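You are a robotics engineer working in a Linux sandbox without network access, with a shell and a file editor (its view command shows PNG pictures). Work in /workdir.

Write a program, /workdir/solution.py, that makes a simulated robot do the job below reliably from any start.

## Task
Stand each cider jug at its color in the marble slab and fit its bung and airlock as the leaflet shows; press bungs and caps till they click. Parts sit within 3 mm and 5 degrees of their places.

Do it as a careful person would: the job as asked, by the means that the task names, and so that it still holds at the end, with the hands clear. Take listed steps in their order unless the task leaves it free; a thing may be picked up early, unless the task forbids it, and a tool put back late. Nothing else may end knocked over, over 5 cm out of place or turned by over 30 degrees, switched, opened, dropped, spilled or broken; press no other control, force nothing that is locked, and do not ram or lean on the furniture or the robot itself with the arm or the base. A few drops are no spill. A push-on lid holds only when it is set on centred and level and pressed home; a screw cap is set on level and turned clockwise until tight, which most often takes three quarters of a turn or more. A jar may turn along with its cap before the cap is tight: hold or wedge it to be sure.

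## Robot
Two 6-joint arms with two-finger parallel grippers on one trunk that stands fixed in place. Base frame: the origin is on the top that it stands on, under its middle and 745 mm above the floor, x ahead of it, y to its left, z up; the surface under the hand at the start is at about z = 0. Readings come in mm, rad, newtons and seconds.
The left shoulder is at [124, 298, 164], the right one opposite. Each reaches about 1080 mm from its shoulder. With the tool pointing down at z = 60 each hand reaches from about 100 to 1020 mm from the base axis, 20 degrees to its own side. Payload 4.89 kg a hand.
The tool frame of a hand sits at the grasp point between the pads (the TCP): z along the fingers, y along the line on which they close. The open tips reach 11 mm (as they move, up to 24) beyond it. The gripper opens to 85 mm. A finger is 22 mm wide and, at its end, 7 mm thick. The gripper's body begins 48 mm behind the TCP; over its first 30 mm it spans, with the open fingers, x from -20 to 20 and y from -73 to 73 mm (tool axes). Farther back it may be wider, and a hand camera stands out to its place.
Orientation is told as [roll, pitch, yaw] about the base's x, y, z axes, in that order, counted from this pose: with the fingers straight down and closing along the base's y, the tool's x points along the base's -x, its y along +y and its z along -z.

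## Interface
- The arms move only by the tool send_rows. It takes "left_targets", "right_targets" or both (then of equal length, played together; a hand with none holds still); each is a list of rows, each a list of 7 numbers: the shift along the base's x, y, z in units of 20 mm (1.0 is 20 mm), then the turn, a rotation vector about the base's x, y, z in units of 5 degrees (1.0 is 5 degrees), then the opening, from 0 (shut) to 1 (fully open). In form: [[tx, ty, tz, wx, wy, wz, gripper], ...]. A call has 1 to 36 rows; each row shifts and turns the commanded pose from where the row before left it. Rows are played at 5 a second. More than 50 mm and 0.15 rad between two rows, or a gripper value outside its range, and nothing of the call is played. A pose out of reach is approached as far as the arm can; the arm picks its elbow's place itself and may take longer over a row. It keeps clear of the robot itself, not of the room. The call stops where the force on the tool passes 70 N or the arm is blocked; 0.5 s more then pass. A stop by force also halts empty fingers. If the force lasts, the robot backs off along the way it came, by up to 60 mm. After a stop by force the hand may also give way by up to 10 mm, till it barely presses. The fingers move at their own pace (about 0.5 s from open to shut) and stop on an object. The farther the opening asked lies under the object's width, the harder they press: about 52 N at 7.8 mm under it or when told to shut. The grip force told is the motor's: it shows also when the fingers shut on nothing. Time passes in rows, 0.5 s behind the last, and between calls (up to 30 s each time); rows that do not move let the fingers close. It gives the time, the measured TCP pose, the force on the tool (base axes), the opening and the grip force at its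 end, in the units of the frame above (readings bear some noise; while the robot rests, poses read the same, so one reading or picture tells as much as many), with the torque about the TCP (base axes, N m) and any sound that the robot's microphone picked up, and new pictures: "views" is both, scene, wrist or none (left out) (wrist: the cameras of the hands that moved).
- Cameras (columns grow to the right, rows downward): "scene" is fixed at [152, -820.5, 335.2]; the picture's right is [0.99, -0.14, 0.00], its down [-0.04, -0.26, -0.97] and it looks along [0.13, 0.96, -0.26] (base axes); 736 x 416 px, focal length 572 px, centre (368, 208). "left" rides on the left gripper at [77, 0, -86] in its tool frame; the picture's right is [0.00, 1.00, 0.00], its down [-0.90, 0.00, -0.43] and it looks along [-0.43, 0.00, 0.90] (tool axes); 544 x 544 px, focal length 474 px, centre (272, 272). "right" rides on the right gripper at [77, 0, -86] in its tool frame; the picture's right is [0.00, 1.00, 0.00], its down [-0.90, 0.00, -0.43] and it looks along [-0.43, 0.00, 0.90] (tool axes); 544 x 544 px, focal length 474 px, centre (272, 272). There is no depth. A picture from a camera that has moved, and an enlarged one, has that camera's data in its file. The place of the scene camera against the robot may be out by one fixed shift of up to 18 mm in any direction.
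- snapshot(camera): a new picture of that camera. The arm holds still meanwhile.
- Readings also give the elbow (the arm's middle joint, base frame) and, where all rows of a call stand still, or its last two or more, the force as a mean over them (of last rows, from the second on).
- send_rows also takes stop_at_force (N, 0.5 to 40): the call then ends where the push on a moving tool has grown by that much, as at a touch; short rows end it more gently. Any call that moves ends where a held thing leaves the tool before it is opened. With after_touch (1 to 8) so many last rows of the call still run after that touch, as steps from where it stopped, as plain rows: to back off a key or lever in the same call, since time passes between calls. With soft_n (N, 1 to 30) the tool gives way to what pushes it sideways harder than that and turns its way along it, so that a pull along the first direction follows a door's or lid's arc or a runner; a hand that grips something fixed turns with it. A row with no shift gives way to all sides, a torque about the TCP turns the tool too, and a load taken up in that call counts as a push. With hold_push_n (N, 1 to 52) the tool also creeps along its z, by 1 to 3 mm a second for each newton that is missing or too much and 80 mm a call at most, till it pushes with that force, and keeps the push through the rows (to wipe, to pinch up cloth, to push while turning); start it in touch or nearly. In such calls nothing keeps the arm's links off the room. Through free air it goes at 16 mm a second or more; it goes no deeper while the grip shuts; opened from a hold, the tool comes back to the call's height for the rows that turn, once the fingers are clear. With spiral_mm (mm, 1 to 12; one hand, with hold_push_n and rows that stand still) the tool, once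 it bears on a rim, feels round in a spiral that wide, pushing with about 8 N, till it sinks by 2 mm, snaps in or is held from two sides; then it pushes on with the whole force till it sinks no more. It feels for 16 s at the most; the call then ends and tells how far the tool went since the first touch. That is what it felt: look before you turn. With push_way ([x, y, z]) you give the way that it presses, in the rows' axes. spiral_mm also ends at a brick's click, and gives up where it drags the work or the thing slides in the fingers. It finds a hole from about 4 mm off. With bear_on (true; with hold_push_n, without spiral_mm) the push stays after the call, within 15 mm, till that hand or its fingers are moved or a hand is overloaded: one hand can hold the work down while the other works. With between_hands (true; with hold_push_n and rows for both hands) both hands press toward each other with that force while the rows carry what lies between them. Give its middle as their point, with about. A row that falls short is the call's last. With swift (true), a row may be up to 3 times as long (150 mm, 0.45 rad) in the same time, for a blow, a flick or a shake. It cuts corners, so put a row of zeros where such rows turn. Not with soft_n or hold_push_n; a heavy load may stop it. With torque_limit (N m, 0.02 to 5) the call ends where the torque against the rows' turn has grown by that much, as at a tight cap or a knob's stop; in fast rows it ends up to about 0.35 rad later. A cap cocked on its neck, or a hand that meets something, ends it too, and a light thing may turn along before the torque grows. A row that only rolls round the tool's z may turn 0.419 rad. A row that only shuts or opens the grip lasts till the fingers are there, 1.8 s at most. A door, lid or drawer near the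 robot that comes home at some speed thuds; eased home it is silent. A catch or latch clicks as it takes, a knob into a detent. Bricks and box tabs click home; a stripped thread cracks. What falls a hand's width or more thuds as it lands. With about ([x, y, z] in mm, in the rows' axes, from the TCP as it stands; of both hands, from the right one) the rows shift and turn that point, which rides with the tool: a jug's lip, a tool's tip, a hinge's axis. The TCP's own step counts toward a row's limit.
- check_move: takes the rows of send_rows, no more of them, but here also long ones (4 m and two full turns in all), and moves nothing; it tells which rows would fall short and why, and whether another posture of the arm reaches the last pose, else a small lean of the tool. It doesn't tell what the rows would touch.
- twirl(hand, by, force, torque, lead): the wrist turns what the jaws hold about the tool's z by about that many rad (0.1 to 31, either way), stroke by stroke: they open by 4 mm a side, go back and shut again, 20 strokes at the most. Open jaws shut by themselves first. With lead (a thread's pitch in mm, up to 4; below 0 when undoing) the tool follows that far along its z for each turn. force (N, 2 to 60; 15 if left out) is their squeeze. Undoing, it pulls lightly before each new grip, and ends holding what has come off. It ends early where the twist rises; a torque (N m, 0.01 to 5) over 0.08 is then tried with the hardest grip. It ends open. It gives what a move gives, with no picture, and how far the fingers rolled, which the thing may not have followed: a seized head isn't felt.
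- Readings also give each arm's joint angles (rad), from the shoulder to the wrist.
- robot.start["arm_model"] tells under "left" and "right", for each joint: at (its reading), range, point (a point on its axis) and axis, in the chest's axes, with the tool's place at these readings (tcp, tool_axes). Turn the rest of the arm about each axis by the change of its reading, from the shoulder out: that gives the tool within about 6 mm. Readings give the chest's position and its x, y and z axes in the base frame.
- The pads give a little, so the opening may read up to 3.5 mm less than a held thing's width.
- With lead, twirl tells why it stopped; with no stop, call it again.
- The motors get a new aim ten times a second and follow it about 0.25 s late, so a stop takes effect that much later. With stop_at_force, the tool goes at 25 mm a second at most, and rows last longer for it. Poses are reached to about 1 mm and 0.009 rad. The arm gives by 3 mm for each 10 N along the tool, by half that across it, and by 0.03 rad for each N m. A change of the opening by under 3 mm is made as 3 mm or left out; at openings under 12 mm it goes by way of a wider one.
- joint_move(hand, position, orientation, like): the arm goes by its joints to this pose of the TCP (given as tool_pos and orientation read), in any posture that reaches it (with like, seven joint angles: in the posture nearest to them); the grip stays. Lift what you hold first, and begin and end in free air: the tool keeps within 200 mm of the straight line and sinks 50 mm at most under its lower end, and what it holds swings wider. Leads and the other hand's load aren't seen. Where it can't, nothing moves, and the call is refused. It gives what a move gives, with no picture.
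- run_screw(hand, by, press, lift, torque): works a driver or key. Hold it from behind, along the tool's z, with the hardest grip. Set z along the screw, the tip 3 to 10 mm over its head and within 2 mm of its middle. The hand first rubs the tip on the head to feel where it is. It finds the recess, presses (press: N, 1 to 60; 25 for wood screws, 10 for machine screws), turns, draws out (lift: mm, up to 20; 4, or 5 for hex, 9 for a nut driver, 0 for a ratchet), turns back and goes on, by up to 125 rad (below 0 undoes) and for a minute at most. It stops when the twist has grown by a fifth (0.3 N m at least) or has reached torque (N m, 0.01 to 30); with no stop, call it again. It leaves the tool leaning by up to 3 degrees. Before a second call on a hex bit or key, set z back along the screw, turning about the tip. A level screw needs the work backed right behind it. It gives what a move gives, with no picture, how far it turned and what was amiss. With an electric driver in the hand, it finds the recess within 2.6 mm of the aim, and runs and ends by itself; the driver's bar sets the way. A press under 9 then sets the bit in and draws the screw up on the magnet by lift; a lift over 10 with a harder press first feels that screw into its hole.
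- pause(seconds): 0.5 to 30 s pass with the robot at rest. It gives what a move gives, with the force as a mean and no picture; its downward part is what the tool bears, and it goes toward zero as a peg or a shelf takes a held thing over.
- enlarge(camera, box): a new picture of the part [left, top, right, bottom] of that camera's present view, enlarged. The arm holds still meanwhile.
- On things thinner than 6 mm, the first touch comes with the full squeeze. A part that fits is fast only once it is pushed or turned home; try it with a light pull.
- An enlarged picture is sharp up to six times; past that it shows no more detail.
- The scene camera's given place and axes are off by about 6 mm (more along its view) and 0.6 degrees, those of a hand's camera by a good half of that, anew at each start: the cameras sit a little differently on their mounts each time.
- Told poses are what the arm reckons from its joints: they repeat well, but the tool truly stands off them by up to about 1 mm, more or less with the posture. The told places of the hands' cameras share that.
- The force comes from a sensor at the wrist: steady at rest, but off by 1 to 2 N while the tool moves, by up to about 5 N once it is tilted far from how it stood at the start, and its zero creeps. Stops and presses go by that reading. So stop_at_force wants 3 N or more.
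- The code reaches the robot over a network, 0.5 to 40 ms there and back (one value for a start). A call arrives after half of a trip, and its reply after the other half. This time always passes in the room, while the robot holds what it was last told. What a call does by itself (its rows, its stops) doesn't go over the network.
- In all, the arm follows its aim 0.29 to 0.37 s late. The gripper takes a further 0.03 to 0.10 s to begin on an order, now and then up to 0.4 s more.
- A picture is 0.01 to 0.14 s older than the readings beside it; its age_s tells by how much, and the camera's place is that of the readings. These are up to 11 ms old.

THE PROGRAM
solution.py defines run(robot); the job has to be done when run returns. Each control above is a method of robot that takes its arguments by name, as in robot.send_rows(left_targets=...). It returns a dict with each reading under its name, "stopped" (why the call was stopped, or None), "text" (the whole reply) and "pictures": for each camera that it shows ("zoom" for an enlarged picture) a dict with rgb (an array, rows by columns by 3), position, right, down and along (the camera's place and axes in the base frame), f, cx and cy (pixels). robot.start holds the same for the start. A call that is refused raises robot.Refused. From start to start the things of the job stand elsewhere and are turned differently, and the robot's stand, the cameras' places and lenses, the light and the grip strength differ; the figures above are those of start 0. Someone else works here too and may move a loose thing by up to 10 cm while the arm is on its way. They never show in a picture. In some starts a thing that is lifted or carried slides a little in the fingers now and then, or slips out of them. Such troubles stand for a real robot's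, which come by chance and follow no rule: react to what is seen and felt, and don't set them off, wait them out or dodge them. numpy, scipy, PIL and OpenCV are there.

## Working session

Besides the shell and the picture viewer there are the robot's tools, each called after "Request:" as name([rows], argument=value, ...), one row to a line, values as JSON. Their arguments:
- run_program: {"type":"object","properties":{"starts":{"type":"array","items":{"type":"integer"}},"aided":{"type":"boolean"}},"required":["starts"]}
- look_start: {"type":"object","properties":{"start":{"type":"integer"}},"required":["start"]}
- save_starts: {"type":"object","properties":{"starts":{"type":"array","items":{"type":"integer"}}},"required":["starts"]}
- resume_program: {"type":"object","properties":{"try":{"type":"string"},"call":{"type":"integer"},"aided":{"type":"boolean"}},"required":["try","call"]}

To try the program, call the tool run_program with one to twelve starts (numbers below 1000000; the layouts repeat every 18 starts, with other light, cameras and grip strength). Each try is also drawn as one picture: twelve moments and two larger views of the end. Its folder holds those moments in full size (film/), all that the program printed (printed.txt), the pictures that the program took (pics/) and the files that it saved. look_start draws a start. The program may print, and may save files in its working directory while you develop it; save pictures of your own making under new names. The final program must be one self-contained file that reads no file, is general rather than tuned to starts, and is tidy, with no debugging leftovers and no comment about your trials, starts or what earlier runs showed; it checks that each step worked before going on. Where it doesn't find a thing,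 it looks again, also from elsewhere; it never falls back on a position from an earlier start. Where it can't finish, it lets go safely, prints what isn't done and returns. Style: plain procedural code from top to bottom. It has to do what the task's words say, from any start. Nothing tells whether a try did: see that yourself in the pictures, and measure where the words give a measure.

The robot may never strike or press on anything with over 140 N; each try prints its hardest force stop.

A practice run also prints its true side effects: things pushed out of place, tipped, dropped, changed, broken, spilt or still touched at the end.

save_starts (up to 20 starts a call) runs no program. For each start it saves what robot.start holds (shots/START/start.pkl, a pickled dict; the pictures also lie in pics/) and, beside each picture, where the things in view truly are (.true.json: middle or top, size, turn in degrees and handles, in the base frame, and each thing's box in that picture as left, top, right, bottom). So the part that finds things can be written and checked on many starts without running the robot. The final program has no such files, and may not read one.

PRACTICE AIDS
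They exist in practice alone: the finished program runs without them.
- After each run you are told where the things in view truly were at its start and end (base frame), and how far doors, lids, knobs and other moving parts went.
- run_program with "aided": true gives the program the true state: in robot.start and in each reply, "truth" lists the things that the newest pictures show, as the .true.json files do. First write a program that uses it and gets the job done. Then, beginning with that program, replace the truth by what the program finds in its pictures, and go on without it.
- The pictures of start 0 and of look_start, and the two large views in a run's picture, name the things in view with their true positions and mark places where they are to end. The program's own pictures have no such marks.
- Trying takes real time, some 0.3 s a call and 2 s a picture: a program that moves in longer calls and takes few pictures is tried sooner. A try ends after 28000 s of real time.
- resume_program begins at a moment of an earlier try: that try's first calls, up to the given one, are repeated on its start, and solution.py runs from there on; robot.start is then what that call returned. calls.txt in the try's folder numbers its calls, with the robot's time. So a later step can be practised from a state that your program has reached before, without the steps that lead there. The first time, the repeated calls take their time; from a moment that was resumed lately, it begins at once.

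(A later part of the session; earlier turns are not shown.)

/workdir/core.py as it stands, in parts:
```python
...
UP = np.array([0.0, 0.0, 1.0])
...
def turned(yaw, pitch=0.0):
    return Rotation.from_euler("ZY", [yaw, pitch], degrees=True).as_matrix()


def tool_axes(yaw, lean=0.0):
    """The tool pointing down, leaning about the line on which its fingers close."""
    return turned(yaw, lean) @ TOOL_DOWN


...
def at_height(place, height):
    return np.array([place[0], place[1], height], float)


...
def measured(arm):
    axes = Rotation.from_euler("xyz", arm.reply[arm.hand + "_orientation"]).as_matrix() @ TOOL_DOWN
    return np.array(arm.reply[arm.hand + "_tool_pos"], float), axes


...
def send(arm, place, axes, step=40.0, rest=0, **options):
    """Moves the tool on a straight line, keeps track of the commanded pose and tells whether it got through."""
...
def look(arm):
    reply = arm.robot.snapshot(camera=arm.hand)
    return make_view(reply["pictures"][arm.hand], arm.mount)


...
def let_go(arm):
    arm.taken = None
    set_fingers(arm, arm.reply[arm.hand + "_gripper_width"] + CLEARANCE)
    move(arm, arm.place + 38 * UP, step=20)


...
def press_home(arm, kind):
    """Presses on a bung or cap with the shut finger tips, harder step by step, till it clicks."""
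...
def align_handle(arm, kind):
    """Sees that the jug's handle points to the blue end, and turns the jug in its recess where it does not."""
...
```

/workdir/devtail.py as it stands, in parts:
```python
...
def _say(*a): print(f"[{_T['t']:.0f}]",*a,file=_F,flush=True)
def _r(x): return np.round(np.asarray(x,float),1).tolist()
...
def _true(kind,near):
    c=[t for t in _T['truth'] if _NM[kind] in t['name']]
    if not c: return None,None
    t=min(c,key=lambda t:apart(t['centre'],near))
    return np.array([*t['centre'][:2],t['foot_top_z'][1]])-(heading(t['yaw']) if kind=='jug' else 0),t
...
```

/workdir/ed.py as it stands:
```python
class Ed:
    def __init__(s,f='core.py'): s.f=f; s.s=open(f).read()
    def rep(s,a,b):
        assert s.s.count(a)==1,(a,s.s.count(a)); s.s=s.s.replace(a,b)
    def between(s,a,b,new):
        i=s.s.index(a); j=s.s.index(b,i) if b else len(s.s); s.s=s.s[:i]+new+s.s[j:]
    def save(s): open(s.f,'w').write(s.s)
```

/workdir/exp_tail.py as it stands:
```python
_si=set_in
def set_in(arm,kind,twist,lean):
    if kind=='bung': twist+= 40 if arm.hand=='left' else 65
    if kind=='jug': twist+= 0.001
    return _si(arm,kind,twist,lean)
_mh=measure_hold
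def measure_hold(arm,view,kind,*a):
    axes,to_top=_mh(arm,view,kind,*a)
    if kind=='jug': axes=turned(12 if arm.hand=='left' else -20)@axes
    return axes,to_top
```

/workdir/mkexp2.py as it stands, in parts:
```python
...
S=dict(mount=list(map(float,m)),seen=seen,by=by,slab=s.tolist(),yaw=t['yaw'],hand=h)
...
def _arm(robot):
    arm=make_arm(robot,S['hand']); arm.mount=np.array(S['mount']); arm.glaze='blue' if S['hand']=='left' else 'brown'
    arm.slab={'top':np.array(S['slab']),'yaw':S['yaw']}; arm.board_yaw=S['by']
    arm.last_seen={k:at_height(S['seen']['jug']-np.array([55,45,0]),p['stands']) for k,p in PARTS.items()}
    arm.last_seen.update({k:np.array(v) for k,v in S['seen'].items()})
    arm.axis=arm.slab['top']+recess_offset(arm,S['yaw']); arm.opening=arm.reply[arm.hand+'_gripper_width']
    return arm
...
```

Request:
resume_program(try="038_start58", call=176, aided=true)

```text
start 58: the program ran to its end; ended at 234 s after 30 calls; force stops 0; side effects: cider bung is still touched; picture: runs/044_start58/film.png
truly, at the start (base frame, mm): marble jug slab middle [274.0, 108.0, 9.0], turned -106.0 degrees; brown stoneware jug middle [370.0, -146.0, 83.0], turned -55.0 degrees; airlock chamber middle [270.0, -122.0, 55.0], turned -90.0 degrees; airlock float middle [370.0, -250.0, 31.0], turned -90.0 degrees; blue stoneware jug middle [380.0, 466.0, 83.0], turned -56.0 degrees; airlock chamber middle [280.0, 492.0, 55.0], turned -91.0 degrees; airlock float middle [377.0, 362.0, 31.0], turned -91.0 degrees; rubber bung middle [270.0, -185.0, 46.0], turned -90.0 degrees; airlock cap middle [275.0, -258.0, 18.0], turned -90.0 degrees; rubber bung middle [279.0, 429.0, 46.0], turned -91.0 degrees; airlock cap middle [282.0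, 356.0, 18.0], turned -91.0 degrees; airlock leaflet middle [594.0, 145.0, 133.0], turned -96.0 degrees; blue jug board middle [333.0, 423.0, 24.0], turned -91.0 degrees; brown jug board middle [325.0, -190.0, 24.0], turned -90.0 degrees
truly, at the end (base frame, mm): marble jug slab middle [274.0, 108.0, 9.0], turned -106.0 degrees; brown stoneware jug middle [290.0, 161.0, 91.0], turned -99.0 degrees; airlock chamber middle [270.0, -122.0, 55.0], turned -90.0 degrees; airlock float middle [370.0, -250.0, 31.0], turned -90.0 degrees; blue stoneware jug middle [260.0, 55.0, 77.0], turned -105.0 degrees; airlock chamber middle [280.0, 492.0, 55.0], turned -91.0 degrees; airlock float middle [377.0, 362.0, 31.0], turned -91.0 degrees; rubber bung middle [290.0, 162.0, 169.0], turned -96.0 degrees; airlock cap middle [275.0, -258.0, 18.0], turned -90.0 degrees; rubber bung middle [260.0, 55.0, 146.0], turned -106.0 degrees; airlock cap middle [282.0, 356.0, 18.0], turned -91.0 degrees; airlock leaflet middle [594.0, 145.0, 133.0], turned -96.0 degrees; blue jug board middle [333.0, 423.0, 24.0], turned -91.0 degrees; brown jug board middle [325.0, -190.0, 24.0], turned -90.0 degrees
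```

```bash
cd /workdir; cat runs/$(ls runs | tail -1)/out.txt
```

```text
[0] rel -7.0 [290.2, 162.4, 173.8]
[202] z24.6 a32 F-0.6 T0.000 w32.3
[207] z18.0 a32 F-0.1 T0.010 w32.8 | z14.8 a32 F-0.3 T-0.010 w32.8 | z11.7 a32 F0.5 T0.040 w32.8 | z8.5 a32 F0.1 T-0.010 w32.8
[221] z9.4 a30 F-0.2 T-0.040 w32.8 | z9.2 a28 F-0.4 T-0.030 w32.8 | z9.1 a26 F-0.3 T0.010 w32.8 | z9.2 a24 F0.1 T0.000 w32.8 | z9.1 a22 F-0.7 T-0.020 w32.8 | z9.1 a20 F0.3 T-0.010 w32.8 | z9.0 a18 F-0.2 T-0.060 w32.8 | z9.0 a16 F-1.0 T-0.020 w32.8 | z8.9 a14 F-0.5 T0.000 w32.8 | z8.9 a12 F-0.8 T0.030 w32.8 | z9.0 a10 F0.5 T-0.030 w32.8
[221] {'name': 'rubber bung', 'centre': [290.0, 162.0, 155.0], 'size': [33.0, 33.0, 28.0], 'yaw': -96.0, 'tilt': 1, 'foot_top_z': [141.0, 170.0]} {'name': 'brown stoneware jug', 'centre': [291.0, 161.0, 77.0], 'size': [82.0, 80.0, 142.0], 'yaw': -99.0, 'tilt': 0, 'foot_top_z': [6.0, 148.0]}
[234] z8.9 a10 F2.6 T-0.020 w32.8 | z8.9 a10 F5.0 T-0.020 w32.8 | z9.0 a10 F4.7 T-0.020 w32.8 | z8.9 a10 F2.4 T-0.010 w32.8 | z8.9 a10 F0.4 T-0.010 w32.8 | z9.0 a10 F-3.2 T-0.010 w32.8 | z9.9 a10 F-6.1 T-0.020 w32.8 | z12.1 a10 F-6.3 T-0.030 w32.8 | z15.3 a10 F-6.8 T-0.030 w32.8 | z17.4 a10 F-7.1 T-0.030 w32.8 | z22.7 a10 F-6.9 T-0.060 w32.8
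[234] {'name': 'rubber bung', 'centre': [290.0, 162.0, 169.0], 'size': [33.0, 33.0, 28.0], 'yaw': -96.0, 'tilt': 1, 'foot_top_z': [155.0, 183.0]} {'name': 'brown stoneware jug', 'centre': [290.0, 161.0, 91.0], 'size': [82.0, 80.0, 142.0], 'yaw': -99.0, 'tilt': 0, 'foot_top_z': [20.0, 162.0]}
```

```bash
cd /workdir; cat > x3.py <<'E'
def _run(robot):
    arm=_arm(robot); arm.opening=22; h=arm.hand
    look(arm); p,ax=measured(arm); yaw=np.degrees(np.arctan2(-ax[0,1],ax[1,1]))
    b,tb=_true('bung',p); j,tj=_true('jug',b); rel=tb['yaw']-tj['yaw']
    seat=at_height(j,160)-(b-p); _say('rel',rel,_r(seat))
    def st(a):
        r=arm.reply; look(arm); B,J=_true('bung',p)[1],_true('jug',b)[1]
        return 'a%d: z%.1f F%.0f T%.2f b%d j%d rel %d%s'%(a,measured(arm)[0][2]-seat[2],r[h+'_ft_force'][2],r[h+'_ft_torque'][2],B['yaw']-tj['yaw'],J['yaw']-tj['yaw'],B['yaw']-J['yaw'],' SNAP'*arm.clicked)
    send(arm,seat+24*UP,tool_axes(yaw),12,rest=2)
    send(arm,seat-4*UP,tool_axes(yaw),3,stop_at_force=9); _say(st(0))
    for a in (0,-4,-8,-12,-16,-12,-6,0,6,10,14,18,22,26,20,14,8,2,-4,0):
        send(arm,arm.place,tool_axes(yaw+a),rest=2); _say(st(a))
    let_go(arm); _say(st(99)); arm.axis=j; press_home(arm,'bung'); _say(st(99))
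E
python3 mkexp2.py 038_start58 right x3.py >/dev/null
```

```text
(no output)
```

Request:
resume_program(try="038_start58", call=176, aided=true)

```text
start 58: the program ran to its end; ended at 246 s after 62 calls; force stops 0; side effects: none; picture: runs/045_start58/film.png
truly, at the start (base frame, mm): marble jug slab middle [274.0, 108.0, 9.0], turned -106.0 degrees; brown stoneware jug middle [370.0, -146.0, 83.0], turned -55.0 degrees; airlock chamber middle [270.0, -122.0, 55.0], turned -90.0 degrees; airlock float middle [370.0, -250.0, 31.0], turned -90.0 degrees; blue stoneware jug middle [380.0, 466.0, 83.0], turned -56.0 degrees; airlock chamber middle [280.0, 492.0, 55.0], turned -91.0 degrees; airlock float middle [377.0, 362.0, 31.0], turned -91.0 degrees; rubber bung middle [270.0, -185.0, 46.0], turned -90.0 degrees; airlock cap middle [275.0, -258.0, 18.0], turned -90.0 degrees; rubber bung middle [279.0, 429.0, 46.0], turned -91.0 degrees; airlock cap middle [282.0, 356.0, 18.0], turned -91.0 degrees; airlock leaflet middle [594.0, 145.0, 133.0], turned -96.0 degrees; blue jug board middle [333.0, 423.0, 24.0], turned -91.0 degrees; brown jug board middle [325.0, -190.0, 24.0], turned -90.0 degrees
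truly, at the end (base frame, mm): marble jug slab middle [274.0, 108.0, 9.0], turned -106.0 degrees; brown stoneware jug middle [290.0, 161.0, 77.0], turned -105.0 degrees; airlock chamber middle [270.0, -122.0, 55.0], turned -90.0 degrees; airlock float middle [370.0, -250.0, 31.0], turned -90.0 degrees; blue stoneware jug middle [260.0, 55.0, 77.0], turned -105.0 degrees; airlock chamber middle [280.0, 492.0, 55.0], turned -91.0 degrees; airlock float middle [377.0, 362.0, 31.0], turned -91.0 degrees; rubber bung middle [291.0, 162.0, 147.0], turned -112.0 degrees; airlock cap middle [275.0, -258.0, 18.0], turned -90.0 degrees; rubber bung middle [260.0, 55.0, 146.0], turned -106.0 degrees; airlock cap middle [282.0, 356.0, 18.0], turned -91.0 degrees; blue jug board middle [333.0, 423.0, 24.0], turned -91.0 degrees; airlock leaflet middle [594.0, 145.0, 133.0], turned -96.0 degrees; brown jug board middle [325.0, -190.0, 24.0], turned -90.0 degrees
```

```bash
cd /workdir; cat runs/$(ls runs | tail -1)/out.txt
```

```text
[0] rel -7.0 [290.3, 162.4, 173.5]
[203]   guard 9 stopped off [0.3, 0.8, 13.8] F [0.4, 0.5, -1.7]
[203] a0: z9.8 F-2 T0.03 b-7 j-1 rel -6
[204] a0: z9.8 F-3 T0.03 b-7 j-1 rel -6
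[206] a-4: z9.9 F-3 T-0.01 b-11 j-5 rel -6
[207] a-8: z9.9 F-3 T-0.01 b-15 j-9 rel -6
[208] a-12: z10.0 F-3 T-0.03 b-19 j-13 rel -6
[210] a-16: z9.9 F-4 T0.00 b-23 j-17 rel -6
[211] a-12: z10.0 F-3 T-0.02 b-19 j-13 rel -6
[212] a-6: z10.2 F-2 T0.00 b-13 j-10 rel -3
[213] a0: z10.4 F-3 T-0.02 b-7 j-5 rel -2
[215] a6: z10.8 F0 T-0.01 b-1 j-5 rel 4
[216] a10: z10.9 F0 T-0.05 b3 j-5 rel 8
[217] a14: z11.0 F-0 T-0.06 b7 j-5 rel 12
[218] a18: z11.1 F-1 T-0.13 b11 j-2 rel 13
[220] a22: z11.2 F0 T-0.05 b14 j3 rel 11
[221] a26: z11.6 F0 T-0.07 b18 j7 rel 11
[222] a20: z11.7 F2 T-0.02 b12 j7 rel 5
[224] a14: z11.6 F2 T0.02 b7 j7 rel 0
[225] a8: z11.6 F2 T-0.01 b0 j7 rel -7
[226] a2: z11.7 F2 T0.04 b-6 j7 rel -13
[228] a-4: z11.7 F2 T0.08 b-12 j1 rel -13
[229] a0: z11.7 F2 T-0.02 b-8 j1 rel -9
[231] a99: z49.1 F-0 T-0.03 b-8 j1 rel -9
[236]   guard 5 stopped off [0.2, -0.3, 17.2] F [-0.4, 0.2, 0.3]
[245]    !! ['heard: snap']
[245]   press [4, 8, 10, 11, 15, 19, 24, 27, 32, 30] z 184.7 True
[246] a99: z44.9 F-0 T-0.03 b-7 j0 rel -7 SNAP
```

```bash
cd /workdir; cat > /tmp/e.py <<'E'
import sys; sys.path.insert(0,'/workdir')
from ed import Ed
e=Ed()
e.rep('''    if not arm.reply["stopped"]:
        free = not options''','''    if not arm.reply["stopped"] and "hold_push_n" in options:
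        arm.place, arm.axes = at_height(place, reached[2] - ARM_GIVE * options["hold_push_n"]), axes
    elif not arm.reply["stopped"]:
        free = not options''')
e.rep('''TRAVEL = 320.0 ''','''ARM_GIVE = 0.4          # mm for each newton along the tool
TRAVEL = 320.0 ''')
e.rep('''def set_in(arm,''','''def work_in(arm):
    """Twists a bung to and fro under a light push, less each time, so that it settles square in the neck."""
    axes = arm.axes
    for angle in (0, 17, -15, 13, -11, 9, -7, 0):
        send(arm, arm.place, turned(angle) @ axes, rest=2, hold_push_n=4)


def set_in(arm,''')
e.rep('''            let_go(arm)
            return
''','''            if kind == "bung" and not arm.clicked:
                work_in(arm)
            let_go(arm)
            return
''')
e.save()
E
python3 /tmp/e.py; cat > x3.py <<'E'
def _run(robot):
    arm=_arm(robot); arm.opening=22; h=arm.hand; _T['kind']='bung'; arm.taken=(arm.place,arm.axes)
    p,ax=measured(arm); lean=round(np.degrees(np.arcsin(ax[2,0]))/4)*4
    def st(a):
        r=arm.reply; look(arm); B,J=_true('bung',p)[1],_true('jug',p)[1]
        _say('%s: z%.1f F%.0f T%.2f b%d j%d rel %d%s'%(a,B['foot_top_z'][1]-160,r[h+'_ft_force'][2],r[h+'_ft_torque'][2],B['yaw']-S['yaw'],J['yaw']-S['yaw'],B['yaw']-J['yaw'],' SNAP'*arm.clicked),J['centre'],_r(measured(arm)[0]-arm.place))
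    sd=send
    def s2(arm,*a,**k):
        o=sd(arm,*a,**k)
        if 'hold_push_n' in k: st('w')
        return o
    globals()['send']=s2
    set_in(arm,'bung',45,abs(lean),0); st('free'); press_home(arm,'bung'); st('pressed'); align_handle(arm,'bung'); st('aligned')
E
python3 mkexp2.py 038_start58 right x3.py >/dev/null
```

```text
(no output)
```

Request:
resume_program(try="038_start58", call=176, aided=true)

```text
start 58: the program ran to its end; ended at 267 s after 69 calls; force stops 0; side effects: none; picture: runs/046_start58/film.png
truly, at the start (base frame, mm): marble jug slab middle [274.0, 108.0, 9.0], turned -106.0 degrees; brown stoneware jug middle [370.0, -146.0, 83.0], turned -55.0 degrees; airlock chamber middle [270.0, -122.0, 55.0], turned -90.0 degrees; airlock float middle [370.0, -250.0, 31.0], turned -90.0 degrees; blue stoneware jug middle [380.0, 466.0, 83.0], turned -56.0 degrees; airlock chamber middle [280.0, 492.0, 55.0], turned -91.0 degrees; airlock float middle [377.0, 362.0, 31.0], turned -91.0 degrees; rubber bung middle [270.0, -185.0, 46.0], turned -90.0 degrees; airlock cap middle [275.0, -258.0, 18.0], turned -90.0 degrees; rubber bung middle [279.0, 429.0, 46.0], turned -91.0 degrees; airlock cap middle [282.0, 356.0, 18.0], turned -91.0 degrees; airlock leaflet middle [594.0, 145.0, 133.0], turned -96.0 degrees; blue jug board middle [333.0, 423.0, 24.0], turned -91.0 degrees; brown jug board middle [325.0, -190.0, 24.0], turned -90.0 degrees
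truly, at the end (base frame, mm): marble jug slab middle [274.0, 108.0, 9.0], turned -106.0 degrees; brown stoneware jug middle [290.0, 161.0, 77.0], turned -104.0 degrees; airlock chamber middle [270.0, -122.0, 55.0], turned -90.0 degrees; airlock float middle [370.0, -250.0, 31.0], turned -90.0 degrees; blue stoneware jug middle [260.0, 55.0, 77.0], turned -105.0 degrees; airlock chamber middle [280.0, 492.0, 55.0], turned -91.0 degrees; airlock float middle [377.0, 362.0, 31.0], turned -91.0 degrees; rubber bung middle [290.0, 162.0, 146.0], turned -106.0 degrees; airlock cap middle [275.0, -258.0, 18.0], turned -90.0 degrees; rubber bung middle [260.0, 55.0, 146.0], turned -106.0 degrees; airlock cap middle [282.0, 356.0, 18.0], turned -91.0 degrees; blue jug board middle [333.0, 423.0, 24.0], turned -91.0 degrees; airlock leaflet middle [594.0, 145.0, 133.0], turned -96.0 degrees
```

```bash
cd /workdir; cut -c1-130 runs/$(ls runs | tail -1)/out.txt; python3 mkexp2.py 038_start62 left x3.py >/dev/null
```

```text
[202] #0 seek jug in the slab [290.3, 160.8, 148.0] sup 0.70 err [0.0, -1.2, 0.0] tyaw -105.0 tilt 0 
[204] #1 hold: slide [0.1, 0.1, 0.3] turn [0.0, 0.0, 0.0] sup 0.81 w 25.6 err [0.3, 0.1, 0.7] tyaw -112.0 tilt 0
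[204]   base [-0.3, 0.6, 0.0] s 0.59
[208]   guard 9 stopped off [0.5, -0.1, 14.5] F [-0.4, 0.5, -0.7]
[209] w: z11.0 F5 T0.00 b-6 j1 rel -7 [290.0, 160.0, 77.0] [0.4, -0.1, 1.6]
[211] w: z11.0 F3 T-0.05 b11 j1 rel 10 [290.0, 160.0, 77.0] [0.4, -0.1, 1.6]
[213] w: z10.0 F5 T0.06 b-21 j-10 rel -11 [290.0, 160.0, 77.0] [0.5, 0.0, 1.6]
[215] w: z10.0 F5 T-0.06 b6 j-4 rel 10 [290.0, 160.0, 77.0] [0.3, -0.2, 1.6]
[216] w: z9.0 F3 T0.08 b-17 j-4 rel -13 [290.0, 160.0, 77.0] [0.3, -0.4, 1.6]
[218] w: z9.0 F3 T-0.07 b2 j-4 rel 6 [290.0, 160.0, 77.0] [0.1, -0.4, 1.6]
[220] w: z8.0 F3 T0.08 b-13 j-4 rel -9 [290.0, 160.0, 77.0] [0.3, -0.2, 1.6]
[221] w: z8.0 F5 T-0.05 b-7 j-4 rel -3 [290.0, 160.0, 77.0] [0.3, -0.2, 1.6]
[224] free: z8.0 F-1 T-0.03 b-7 j-4 rel -3 [290.0, 160.0, 77.0] [-0.3, 0.4, -0.1]
[229]   guard 5 stopped off [-0.4, 0.6, 12.6] F [-0.1, 0.6, 1.3]
[237]    !! ['heard: snap']
[238] pressed: z0.0 F-1 T-0.03 b-7 j-4 rel -3 SNAP [290.0, 160.0, 77.0] [-0.1, -0.2, -0.5]
[243] #12 seek bung in the slab [290.1, 160.9, 160.0] sup 0.87 err [-0.9, -0.1, 0.0] tyaw -113.0 tilt 0 
[243] handle -109.6 err [-0.2, 0.0, 0.0] tyaw -110.0 tilt 0
[255] #13 seek bung in the slab [290.0, 161.0, 160.0] sup 0.88 err [-0.0, -0.0, 0.0] tyaw -109.0 tilt 0 
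[255] handle -108.1 err [-0.3, 0.0, 0.0] tyaw -107.0 tilt 0
[267] #14 seek bung in the slab [289.4, 161.6, 160.0] sup 0.84 err [-0.6, -0.4, 0.0] tyaw -106.0 tilt 0 
[267] handle -105.5 err [-0.8, -0.4, 0.0] tyaw -104.0 tilt 0
[267] slab yaw -105.5 sup 0.75
[267] aligned: z0.0 F-0 T0.00 b0 j2 rel -2 SNAP [290.0, 161.0, 77.0] [0.2, 0.1, 0.1]
```

Request:
resume_program(try="038_start62", call=132, aided=true)

```text
start 62: the program ran to its end; ended at 213 s after 66 calls; force stops 0; side effects: none; picture: runs/047_start62/film.png
truly, at the start (base frame, mm): marble jug slab middle [297.0, 77.0, 9.0], turned -87.0 degrees; brown stoneware jug middle [370.0, -196.0, 83.0], turned -55.0 degrees; airlock chamber middle [270.0, -172.0, 55.0], turned -90.0 degrees; airlock float middle [370.0, -300.0, 31.0], turned -90.0 degrees; blue stoneware jug middle [364.0, 413.0, 83.0], turned -57.0 degrees; airlock chamber middle [264.0, 440.0, 55.0], turned -92.0 degrees; airlock float middle [359.0, 309.0, 31.0], turned -92.0 degrees; rubber bung middle [270.0, -235.0, 46.0], turned -90.0 degrees; airlock cap middle [275.0, -308.0, 18.0], turned -90.0 degrees; rubber bung middle [262.0, 377.0, 46.0], turned -92.0 degrees; airlock cap middle [264.0, 304.0, 18.0], turned -92.0 degrees; airlock leaflet middle [581.0, 76.0, 133.0], turned -100.0 degrees; blue jug board middle [317.0, 370.0, 24.0], turned -92.0 degrees; brown jug board middle [325.0, -240.0, 24.0], turned -90.0 degrees
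truly, at the end (base frame, mm): marble jug slab middle [297.0, 77.0, 9.0], turned -87.0 degrees; brown stoneware jug middle [295.0, 131.0, 77.0], turned -87.0 degrees; airlock chamber middle [270.0, -172.0, 55.0], turned -90.0 degrees; airlock float middle [370.0, -300.0, 31.0], turned -90.0 degrees; blue stoneware jug middle [302.0, 23.0, 77.0], turned -88.0 degrees; airlock chamber middle [264.0, 440.0, 55.0], turned -92.0 degrees; airlock float middle [359.0, 309.0, 31.0], turned -92.0 degrees; rubber bung middle [270.0, -235.0, 46.0], turned -90.0 degrees; airlock cap middle [275.0, -308.0, 18.0], turned -90.0 degrees; rubber bung middle [302.0, 23.0, 146.0], turned -90.0 degrees; airlock cap middle [264.0, 304.0, 18.0], turned -92.0 degrees; small green t-shirt middle [317.0, -526.0, 32.0], its own corners (two of the hem, then the upper outer ends) [[241.0, -531.0, 2.0], [311.0, -523.0, 1.0], [370.0, -620.0, 1.0], [264.0, -456.0, 1.0]], the middle of its top edge [409.0, -552.0, 2.0], 20% lying open; airlock leaflet middle [581.0, 76.0, 133.0], turned -100.0 degrees; brown jug board middle [325.0, -240.0, 24.0], turned -90.0 degrees; blue jug board middle [317.0, 370.0, 24.0], turned -92.0 degrees
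```

```bash
cd /workdir; cut -c1-130 runs/$(ls runs | tail -1)/out.txt
```

```text
[149] #0 seek jug in the slab [301.7, 21.8, 148.0] sup 0.73 err [0.8, -1.2, -0.0] tyaw -87.0 tilt 0 
[152] #1 hold: slide [-0.7, -0.1, -0.3] turn [0.0, 0.0, 0.0] sup 0.84 w 25.5 err [0.9, -0.3, 0.5] tyaw -95.0 tilt 0
[152]   base [-0.3, 0.6, 0.0] s 0.52
[156]   guard 9 stopped off [-0.3, -0.0, 10.4] F [0.7, -0.6, 0.3]
[157] w: z6.0 F5 T0.04 b-8 j0 rel -8 [301.0, 22.0, 77.0] [-0.3, -0.1, 1.6]
[159] w: z6.0 F3 T-0.10 b9 j0 rel 9 [301.0, 22.0, 77.0] [0.2, 0.4, 1.6]
[161] w: z6.0 F3 T0.10 b-23 j-13 rel -10 [301.0, 23.0, 77.0] [-0.4, 0.1, 1.6]
[163] w: z5.0 F3 T-0.11 b5 j-3 rel 8 [301.0, 22.0, 77.0] [0.4, 0.5, 1.6]
[164] w: z5.0 F6 T0.14 b-19 j-9 rel -10 [301.0, 23.0, 77.0] [-0.2, 0.1, 1.6]
[166] w: z5.0 F3 T-0.11 b1 j0 rel 1 [301.0, 22.0, 77.0] [0.1, 0.2, 1.6]
[167] w: z5.0 F3 T0.12 b-15 j-6 rel -9 [301.0, 22.0, 77.0] [0.1, 0.0, 1.6]
[169] w: z5.0 F3 T-0.12 b-8 j-6 rel -2 [301.0, 22.0, 77.0] [0.3, 0.2, 1.6]
[171] free: z5.0 F-0 T-0.02 b-8 j-6 rel -2 [301.0, 22.0, 77.0] [-0.0, 0.3, -0.2]
[177]   guard 5 stopped off [-0.3, -0.2, 10.0] F [0.6, -0.2, 1.3]
[181]    !! ['heard: snap']
[183] pressed: z0.0 F-0 T-0.02 b-8 j-6 rel -2 SNAP [301.0, 22.0, 77.0] [-0.4, -0.1, -0.5]
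[188] #12 seek bung in the slab [301.9, 23.4, 160.0] sup 0.87 err [0.9, 0.4, 0.0] tyaw -95.0 tilt 0 
[188] handle -95.1 err [0.8, 0.4, 0.0] tyaw -93.0 tilt 0
[200] #13 seek bung in the slab [302.6, 23.6, 160.0] sup 0.87 err [0.6, 0.6, 0.0] tyaw -87.0 tilt 0 
[200] handle -83.7 err [0.7, 0.6, 0.0] tyaw -85.0 tilt 0
[212] #14 seek bung in the slab [302.5, 23.4, 160.0] sup 0.84 err [0.5, 0.4, 0.0] tyaw -90.0 tilt 0 
[212] handle -86.2 err [0.5, -0.6, 0.0] tyaw -88.0 tilt 0
[212] slab yaw -86.7 sup 0.65
[212] aligned: z0.0 F-0 T0.02 b-3 j-1 rel -2 SNAP [302.0, 23.0, 77.0] [0.2, -0.4, 0.0]
```

```bash
cd /workdir && wc -l core.py && cat core.py | sed -n 1,400p
```

```text
802 core.py
"""Stands two cider jugs in the marble slab and fits each with its bung and airlock.

Each arm serves the board on its own side and finds everything with its hand camera.
The leaflet's order is kept: jugs, bungs, chambers, floats, caps. Units are mm, degrees and newtons.
A thing's place is the middle of its top.
"""
from types import SimpleNamespace

import cv2
import numpy as np
from scipy.optimize import least_squares
from scipy.spatial.transform import Rotation

UP = np.array([0.0, 0.0, 1.0])
TOOL_DOWN = np.diag([-1.0, 1.0, -1.0])
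SIDES = {"left": 1, "right": -1}
GLAZES = ("blue", "brown")
FULL_OPENING = 85.0
SHUT_TIPS = 23.7        # how far the shut finger tips reach beyond the TCP
CAMERA_BEHIND = 77.0    # how far the hand camera stands out from the tool's axis
ARM_GIVE = 0.4          # mm for each newton along the tool
TRAVEL = 320.0          # TCP height at which a held part clears everything on the top
HOVER = 34.0            # TCP height over a part's top for the last look before gripping it
CLEARANCE = 22.0        # how much wider than a part the fingers open
SLAB_TOP = 18.0
RECESS = 55.7           # from the slab's middle to each recess
BLOCK = (56.5, 25.0)    # half the length and width of the block in which a bung and a chamber stand
SEARCH = ((0, 0), (-60, 0), (70, 0), (0, 110), (0, -110), (90, 130), (90, -130), (-70, 130), (-70, -130))
ATTEMPTS = 6

# stands, seat: height of the top on the board and when fitted.   grip: TCP over the top when held.
# width, squeeze: the part's width and how far under it the fingers are sent.
# base: the part that it goes into.   entry: how deep it goes in.
# proud: how far over its seat it may stop when set in with a light push.
# pace: mm a row while feeling for the seat; the cap goes slowly, as a jolt shifts the float under it.
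PARTS = {
    "jug": dict(stands=154, seat=148, grip=3.0, width=35, squeeze=9, base="recess", entry=12, proud=3.0, pace=3),
    "bung": dict(stands=60, seat=160, grip=13.7, width=33, squeeze=11, base="jug", entry=16, proud=13.5, pace=3),
    "chamber": dict(stands=96, seat=208, grip=-7.0, width=34, squeeze=6, base="bung", entry=34, proud=2.0, pace=3),
    "float": dict(stands=49, seat=200, grip=2.7, width=22, squeeze=6, base="chamber", entry=15, proud=8.0, pace=3),
    "cap": dict(stands=24, seat=211, grip=12.7, width=40, squeeze=8, base="chamber", entry=9, proud=4.5, pace=1.2),
}

# hull: (height, radius) of the rings that make up the silhouette.
# rings: (height, radius, sense) of sharp inner edges.   tones: weights of red, green, blue that rise into the part.
SHAPES = {
    "recess": dict(hull=[(0, 41.3)], rings=[], tones=[(-0.3, -0.7, 0)]),
    "jug": dict(hull=[(-1, 17), (-50, 37.3), (-55, 39), (-58.8, 39.4)], rings=[(0, 12.3, 1)], tones=[(-0.5, -0.6, 0.1)]),
    "bung": dict(hull=[(0, 15.4), (-2.5, 16.4), (-12.3, 16.3)], rings=[(0, 5.95, -1)],
                 tones=[(0.7, 0, -1), (0.5, 0.3, -0.5)]),
    "chamber": dict(hull=[(-0.5, 17), (-48, 17)], rings=[(-0.5, 17, 1), (-0.5, 15.4, -1)],
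                    tones=[(-1, -0.5, 1.4), (0.1, 0.8, 0.6)]),
    "float": dict(hull=[(0, 9.5), (-2.5, 11), (-37, 11)], rings=[], tones=[(0, 0, 1), (-0.7, 0, 1)]),
    "cap": dict(hull=[(0, 18.9), (-2.2, 19.6), (-12, 19.6)], rings=[], tones=[(1, -1.2, 0)]),
}
# In the hand's shade the float may be darker than its background; in its chamber only its top shows well.
SHADED = {**SHAPES, "float": dict(hull=SHAPES["float"]["hull"], rings=[(0, 9.5, 1)],
                                  tones=[(0, 0, 1), (0, 0, -1), (1, 0, 0), (-1, 0, 0)])}
FITTED = {**SHAPES, "float": dict(hull=[(0, 10)], rings=[], tones=[(0.4, 0.4, 0.4)])}

# (radius, height) along the middle of a jug's handle
HANDLE = np.array([(20, -12.5), (23, -12.3), (26, -13), (29, -15), (32, -18.5), (34.5, -22.5), (36.5, -26.5),
                   (38.5, -32), (40, -33)])


class Trouble(Exception):
    """A step did not work out."""


# ---------------------------------------------------------------- geometry

def heading(yaw):
    return np.array([np.cos(np.radians(yaw)), np.sin(np.radians(yaw)), 0.0])


def turned(yaw, pitch=0.0):
    return Rotation.from_euler("ZY", [yaw, pitch], degrees=True).as_matrix()


def tool_axes(yaw, lean=0.0):
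    """The tool pointing down, leaning about the line on which its fingers close."""
    return turned(yaw, lean) @ TOOL_DOWN


def wrap(angle):
    return (angle + 180) % 360 - 180


def at_height(place, height):
    return np.array([place[0], place[1], height], float)


def apart(one, other):
    return float(np.hypot(one[0] - other[0], one[1] - other[1]))


def ramp(values, low, high):
    return np.clip((values - low) / (high - low), 0, 1)


# ---------------------------------------------------------------- pictures

def camera_of(picture, mount):
    """The camera's place and axes, corrected by its mount's shift and turn."""
    axes = np.array([picture["right"], picture["down"], picture["along"]], float)
    return {"place": np.array(picture["position"], float) + mount[:3] @ axes,
            "axes": Rotation.from_rotvec(mount[3:]).as_matrix() @ axes,
            "f": picture["f"], "centre": np.array([picture["cx"], picture["cy"]]) - 0.5}


def make_view(picture, mount):
    """A picture with its camera and, for each colour of the job, a map of where it shows."""
    rgb = cv2.GaussianBlur(np.asarray(picture["rgb"], np.float32), (0, 0), 0.8)
    red, green, blue = np.moveaxis(np.log(rgb + 8), 2, 0)
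    redness, yellowness = red - green, green - blue
    light = rgb.max(axis=2) / max(float(np.percentile(rgb.max(axis=2), 70)), 1.0)
    grey = ramp(np.abs(redness) + np.abs(yellowness), 0.55, 0.25)
    colours = {
        "blue": ramp(yellowness, -0.2, -0.45) * ramp(redness, 0.15, -0.05),
        "brown": ramp(redness, 0.36, 0.48) * ramp(redness, 1.15, 0.9) * ramp(light, 0.95, 0.75) * ramp(light, 0.08, 0.16),
        "orange": ramp(redness + yellowness, 0.95, 1.3) * ramp(redness, 1.0, 0.8) * ramp(light, 0.45, 0.65),
        "red": ramp(redness, 0.55, 0.78) * ramp(light, 0.4, 0.7),
        "grey": grey * ramp(light, 0.15, 0.3),
        "white": grey * ramp(light, 0.6, 0.95),
        "dark": ramp(light, 0.4, 0.15),
    }
    return {**camera_of(picture, mount), "picture": picture, "rgb": rgb, "colours": colours}


def project(view, points):
    local = (points - view["place"]) @ view["axes"].T
    return view["centre"] + view["f"] * local[..., :2] / np.maximum(local[..., 2:], 1.0)


def sample(image, pixels):
    pixels = pixels.astype(np.float32)
    return cv2.remap(image, pixels[..., 0], pixels[..., 1], cv2.INTER_LINEAR)


def candidates(view, pattern, near, reach, count):
    """The best places near a point for a pattern of coloured rings (height, inner, outer, colour, weight)."""
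    cell = 1.5
    half = int((reach + max(ring[2] for ring in pattern)) / cell) + 1
    grid = np.stack(np.meshgrid(*[np.arange(-half, half + 1) * cell] * 2), axis=-1)
    distance = np.linalg.norm(grid, axis=2)
    score = np.zeros(distance.shape)
    for height, inner, outer, colour, weight in pattern:
        plane = np.dstack([grid + near[:2], np.full(distance.shape, near[2] + height)])
        middle = slice(half - int(outer / cell), half + int(outer / cell) + 1)
        ring = ((distance >= inner) & (distance <= outer))[middle, middle].astype(np.float32)
        score += weight * cv2.filter2D(sample(view["colours"][colour], project(view, plane)), -1, ring / ring.sum())
    score[distance > reach] = -1
    found = []
    for _ in range(count):
        best = np.unravel_index(score.argmax(), score.shape)
        found.append((near + [*grid[best], 0], float(score[best])))
        score[np.linalg.norm(grid - grid[best], axis=2) < 25] = -1
    return found


def contrast(view, pixels, normals, offsets, tones):
    """The relative rise of any of the tones into an outline at offsets along its normals, and which points are in view."""
    at = pixels[:, None] + offsets[:, None] * normals[:, None]
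    outer, inner = sample(view["rgb"], at - normals[:, None]), sample(view["rgb"], at + normals[:, None])
    shown = ((at > 2) & (at < np.array(view["rgb"].shape[1::-1]) - 3)).all(axis=(1, 2))
    level = (inner + outer).max(axis=2).mean(axis=1, keepdims=True) / 2
    return ((inner - outer) @ np.array(tones).T).max(axis=2) / (level + 20) * shown[:, None], shown


def fit_outline(view, outline, tones, guess, spread, search):
    """Fits outline(values) -> (points, tangents) to the picture's edges; support is the share that lies on one."""
    guess, spread = np.array(guess, float), np.array(spread, float)
    values = guess.copy()
    for stage, reach in enumerate((search, 5, 3, 2, 1.5)):
        points, tangents = outline(values)
        pixels = project(view, points)
        along = project(view, points + 0.1 * tangents) - pixels
        normals = along[:, ::-1] * [1, -1] / np.linalg.norm(along, axis=1, keepdims=True)
        slopes = 100 * np.stack([((project(view, outline(values + nudge)[0]) - pixels) * normals).sum(axis=1)
                                 for nudge in np.diag(spread / 100)], axis=1)
        offsets = np.arange(-reach, reach + 0.1, 0.25)
        rise, shown = contrast(view, pixels, normals, offsets, tones)
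        if stage == 0:
            shifts = np.stack(np.meshgrid(offsets[::2], offsets[::2]), axis=-1).reshape(-1, 2)
            shifts = shifts[np.linalg.norm(shifts, axis=1) <= reach]
            index = np.round((normals @ shifts.T + reach) * 4).astype(int)
            votes = np.tanh(np.take_along_axis(rise, index, axis=1) / 0.25).sum(axis=0)
            miss, trust = normals @ shifts[votes.argmax()], shown * 1.0
        else:
            miss = offsets[rise.argmax(axis=1)]
            trust = (np.abs(miss) < reach) * ramp(rise.max(axis=1), 0.02, 0.1)
        weight = trust
        for _ in range(5):
            step = np.linalg.solve(slopes.T @ (slopes * weight[:, None]) + np.eye(len(values)),
                                   slopes.T @ (weight * miss) + (guess - values) / spread)
            weight = trust / (1 + ((miss - slopes @ step) / (0.35 * min(reach, 5))) ** 2)
        values = values + step * spread
    good = trust * (np.abs(miss - slopes @ step) < 1)
    return {"values": values, "support": good.sum() / max(shown.sum(), 0.6 * len(shown)), "good": good,
            "edges": pixels + miss[:, None] * normals, "normals": normals}


# ---------------------------------------------------------------- the slab

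def slab_outline(values):
    """The long sides and the two colour bars of the slab at (x, y, z, yaw), with the marble to their right."""
    lines = [((-125, 68), (125, 68), 20), ((125, -68), (-125, -68), 20)]
    for x in (-115, 115):
        lines += [((x + 7.3, -37), (x + 7.3, 37), 20), ((x + 5, 39.7), (x - 5, 39.7), 8),
                  ((x - 7.3, 37), (x - 7.3, -37), 20), ((x - 5, -39.7), (x + 5, -39.7), 8)]
    axes = np.array([heading(values[3]), heading(values[3] + 90)])
    points = np.concatenate([np.linspace(start, end, count) for start, end, count in lines])
    tangents = np.concatenate([np.tile(np.sign(np.subtract(end, start)), (count, 1)) for start, end, count in lines])
    return values[:3] + points @ axes, tangents @ axes


def fit_slab(view, middle, yaw, search=12):
    fit = fit_outline(view, slab_outline, [(-0.3, -0.7, 0)], [*middle, yaw], [4, 4, 4, 3], search)
    return {**fit, "top": at_height(fit["values"], SLAB_TOP), "yaw": wrap(fit["values"][3])}


def find_slab(view, glaze, near, reach):
    """The slab, found by its empty recess of one colour. Its yaw points to the blue end."""
    pattern = [(-12, 0, 36, glaze, 0.5), (0, 46, 52, "white", 0.5)]
    recess, score = candidates(view, pattern, near, reach + RECESS, 1)[0]
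    if score < 0.6:
        return None

    def shows(colour, distance):
        strips = [recess + distance * heading(yaw) + np.outer(range(-38, 39, 4), heading(yaw + 90)) for yaw in range(360)]
        return sample(view["colours"][colour], project(view, np.array(strips))).mean(axis=1)

    bar = 2 * shows(glaze, 60) - shows(glaze, 49) - shows(glaze, 71) - shows("white", 60) + shows("white", 71)
    end = np.convolve(np.tile(bar, 3), np.ones(5), "same")[360:720].argmax()
    fits = [fit_slab(view, recess - RECESS * heading(way), way if glaze == "blue" else way + 180)
            for way in (end - 3, end, end + 3)]
    fit = max(fits, key=lambda fit: fit["support"])
    return fit if fit["support"] > 0.55 else None


def solve_mount(sightings):
    """The camera's shift and turn on its mount that make views of the slab from several sides agree."""
    def misses(unknown):
        points = slab_outline([*unknown[6:8], SLAB_TOP + 0.8, unknown[8]])[0]
        rows = [((project(camera_of(picture, unknown[:6]), points) - fit["edges"]) * fit["normals"]).sum(axis=1) * fit["good"]
                for picture, fit in sightings]
        return np.concatenate(rows + [unknown[:6] / [2, 2, 4, 0.003, 0.003, 0.003]])

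    start = np.concatenate([np.zeros(6), sightings[0][1]["values"][[0, 1, 3]]])
    result = least_squares(misses, start, x_scale=[1, 1, 1, 0.003, 0.003, 0.003, 1, 1, 0.3])
    return result.x[:6], float(np.sqrt(np.mean(result.fun ** 2)))


# ---------------------------------------------------------------- the parts

def round_outline(view, shape, top):
    """The silhouette and sharp rings of an upright round part, as points about its top and their tangents."""
    eye = view["place"] - top
    outward = np.array([heading(angle) for angle in range(0, 360, 4)])
    around = np.cross(UP, outward)
    heights, radii = np.array(shape["hull"], float).T
    scale = eye[2] / (eye[2] - heights)
    ring = (np.outer(outward @ eye, 1 - scale) + radii * scale).argmax(axis=1)
    points, tangents = [outward * radii[ring, None] + UP * heights[ring, None]], [around]
    for height, radius, sense in shape["rings"]:
        points.append((outward * radius + UP * height)[::2])
        tangents.append(sense * around[::2])
    return np.concatenate(points), np.concatenate(tangents)


def fit_part(view, shape, top, spread=(4, 4, 0.1), search=14, squash=np.eye(3)):
    points, tangents = round_outline(view, shape, top)
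    fit = fit_outline(view, lambda place: (place + points @ squash, tangents), shape["tones"], top, spread, search)
    return {**fit, "top": fit["values"]}


def fit_standing(view, shape, top):
    """An upright part near a place, at that height unless its size in the picture clearly tells another."""
    level = fit_part(view, shape, top)
    if level["support"] > 0.6:
        return level
    sight = (view["place"] - top) / (view["place"] - top)[2]
    others = [fit_part(view, shape, top + rise * sight, (4, 4, 4)) for rise in (-12, -6, 6, 12)]
    free = max(others, key=lambda fit: fit["support"])
    return free if free["support"] > level["support"] + 0.2 else level


def colour_pattern(kind, glaze):
    return {"jug": [(-45, 22, 35, glaze, 1), (-60, 47, 54, glaze, -0.7), (0, 0, 8, "dark", 0.3)],
            "bung": [(0, 8, 14.5, "orange", 1), (-6, 22, 27, "orange", -1), (0, 0, 4, "orange", -0.5)],
            "chamber": [(-24, 0, 14, "grey", 1), (-24, 27, 33, "grey", -0.7), (-20, 0, 8, "white", -0.2)],
            "float": [(0, 0, 9, "white", 1), (0, 15, 19, "white", -0.7)],
            "cap": [(0, 0, 17, "red", 1), (-6, 25, 30, "red", -1)]}[kind]


def find_part(view, kind, glaze, near, reach):
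    """The upright part of this kind that is best seen within reach of a place."""
    least = 0.1 if kind == "chamber" else 0.35
    fits = [{**fit_standing(view, SHAPES[kind], top), "score": score}
            for top, score in candidates(view, colour_pattern(kind, glaze), near, reach, 6) if score > least]
    return max((fit for fit in fits if fit["support"] > 0.55), key=lambda fit: fit["support"] + fit["score"] / 2, default=None)


def find_fitted(view, kind, glaze, near, reach):
    """A part that sits on top of the jug of this colour in the slab (or that jug itself)."""
    lip, score = candidates(view, colour_pattern("jug", glaze), at_height(near, PARTS["jug"]["seat"]), reach, 1)[0]
    if score < 0.3:
        return None
    fits = [fit_part(view, FITTED[kind], at_height(start, PARTS[kind]["seat"]))
            for start in (fit_part(view, SHAPES["jug"], lip)["top"], lip, near)]
    return max((fit for fit in fits if fit["support"] > 0.42), key=lambda fit: fit["support"], default=None)


def handle_yaw(view, top, near, reach):
    """The way that a jug's handle points: that in which both of its sides show as edges."""
    yaws = near + np.arange(-reach, reach, 0.5)
    across = np.arange(-5.5, 5.6, 0.25)
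    middles = top + HANDLE[:, :1] * np.array([[heading(yaw)] for yaw in yaws]) + HANDLE[:, 1:] * UP
    spots = middles[:, :, None] + across[:, None] * np.array([[[heading(yaw + 90)]] for yaw in yaws])
    tones = np.log(sample(view["rgb"], project(view, spots).reshape(len(yaws), -1, 2)) + 20).reshape(spots.shape)
    change = np.tanh(np.linalg.norm(tones[:, :, 4:] - tones[:, :, :-4], axis=3) / 0.3)
    side = np.exp(-0.5 * ((across[2:-2] - 3.4) / 0.6) ** 2)
    return wrap(yaws[np.sqrt((change @ side) * (change @ side[::-1])).mean(axis=1).argmax()])


# ---------------------------------------------------------------- moving an arm

def measured(arm):
    axes = Rotation.from_euler("xyz", arm.reply[arm.hand + "_orientation"]).as_matrix() @ TOOL_DOWN
    return np.array(arm.reply[arm.hand + "_tool_pos"], float), axes


def push_felt(arm):
    return arm.reply[arm.hand + "_ft_force"][2]


def make_row(shift, turn, opening):
    return [*map(float, shift / 20), *map(float, np.degrees(turn) / 5), float(np.clip(opening / FULL_OPENING, 0, 1))]


def send(arm, place, axes, step=40.0, rest=0, **options):
    """Moves the tool on a straight line, keeps track of the commanded pose and tells whether it got through."""
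    shift, turn = place - arm.place, Rotation.from_matrix(axes @ arm.axes.T).as_rotvec()
    count = int(max(1, np.ceil(np.linalg.norm(shift) / step), np.ceil(np.linalg.norm(turn) / 0.14)))
    rows = [make_row(shift / count, turn / count, arm.opening)] * count + [make_row(0 * shift, 0 * turn, arm.opening)] * rest
    for first in range(0, len(rows), 36):
        arm.reply = arm.robot.send_rows(**{arm.hand + "_targets": rows[first:first + 36]}, views="none", **options)
        arm.clicked = arm.clicked or any(line.startswith("heard") and ("snap" in line or "click" in line)
                                         for line in arm.reply["text"].splitlines())
        if arm.reply["stopped"]:
            break
    reached, reached_axes = measured(arm)
    if not arm.reply["stopped"] and "hold_push_n" in options:
        arm.place, arm.axes = at_height(place, reached[2] - ARM_GIVE * options["hold_push_n"]), axes
    elif not arm.reply["stopped"]:
        free = not options and np.linalg.norm(reached - place) < 3 and abs(push_felt(arm)) < 10
        arm.place, arm.axes = place + (0.25 * (reached - place) if free else 0), axes
    elif "measured" in arm.reply["stopped"]:
        arm.place, arm.axes = reached, reached_axes
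    else:
        share = np.clip((reached - arm.place) @ shift / max(shift @ shift, 1e-9), -20, 1)
        arm.place = arm.place + share * shift
        arm.axes = Rotation.from_rotvec(max(share, 0) * turn).as_matrix() @ arm.axes
    return not arm.reply["stopped"]


def holds(arm):
    """Tells whether a part is between the fingers. The grip slackens for a moment while a part slides in it."""
    if arm.reply[arm.hand + "_finger_force"] < 8 and arm.reply[arm.hand + "_gripper_width"] > arm.opening + 1.5:
        send(arm, arm.place, arm.axes, rest=4)
    return arm.reply[arm.hand + "_finger_force"] > 3 and arm.reply[arm.hand + "_gripper_width"] > 12


def move(arm, place, axes=None, step=40.0):
    """A move through free air. It goes on after a stop for a part that has only slid in the fingers."""
    axes = arm.axes if axes is None else axes
    for _ in range(3):
        through = send(arm, place, axes, step)
        slid = not through and "left the tool" in arm.reply["stopped"]
        if arm.taken and not holds(arm):
            raise Trouble("it slipped out of the fingers")
        if not slid:
            break
    if not through or np.linalg.norm(measured(arm)[0] - place) > 6:
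        raise Trouble("the arm did not get through")


def set_fingers(arm, opening):
    arm.opening = opening
    send(arm, arm.place, arm.axes, rest=2)


def travel(arm, place, axes):
    """Goes straight up to the travelling height and then over a place."""
    if abs(arm.place[2] - TRAVEL) > 3:
        move(arm, at_height(arm.place, TRAVEL), step=30)
    move(arm, at_height(place, TRAVEL), axes, step=30 if arm.taken else 45)


def in_reach(arm, poses):
```

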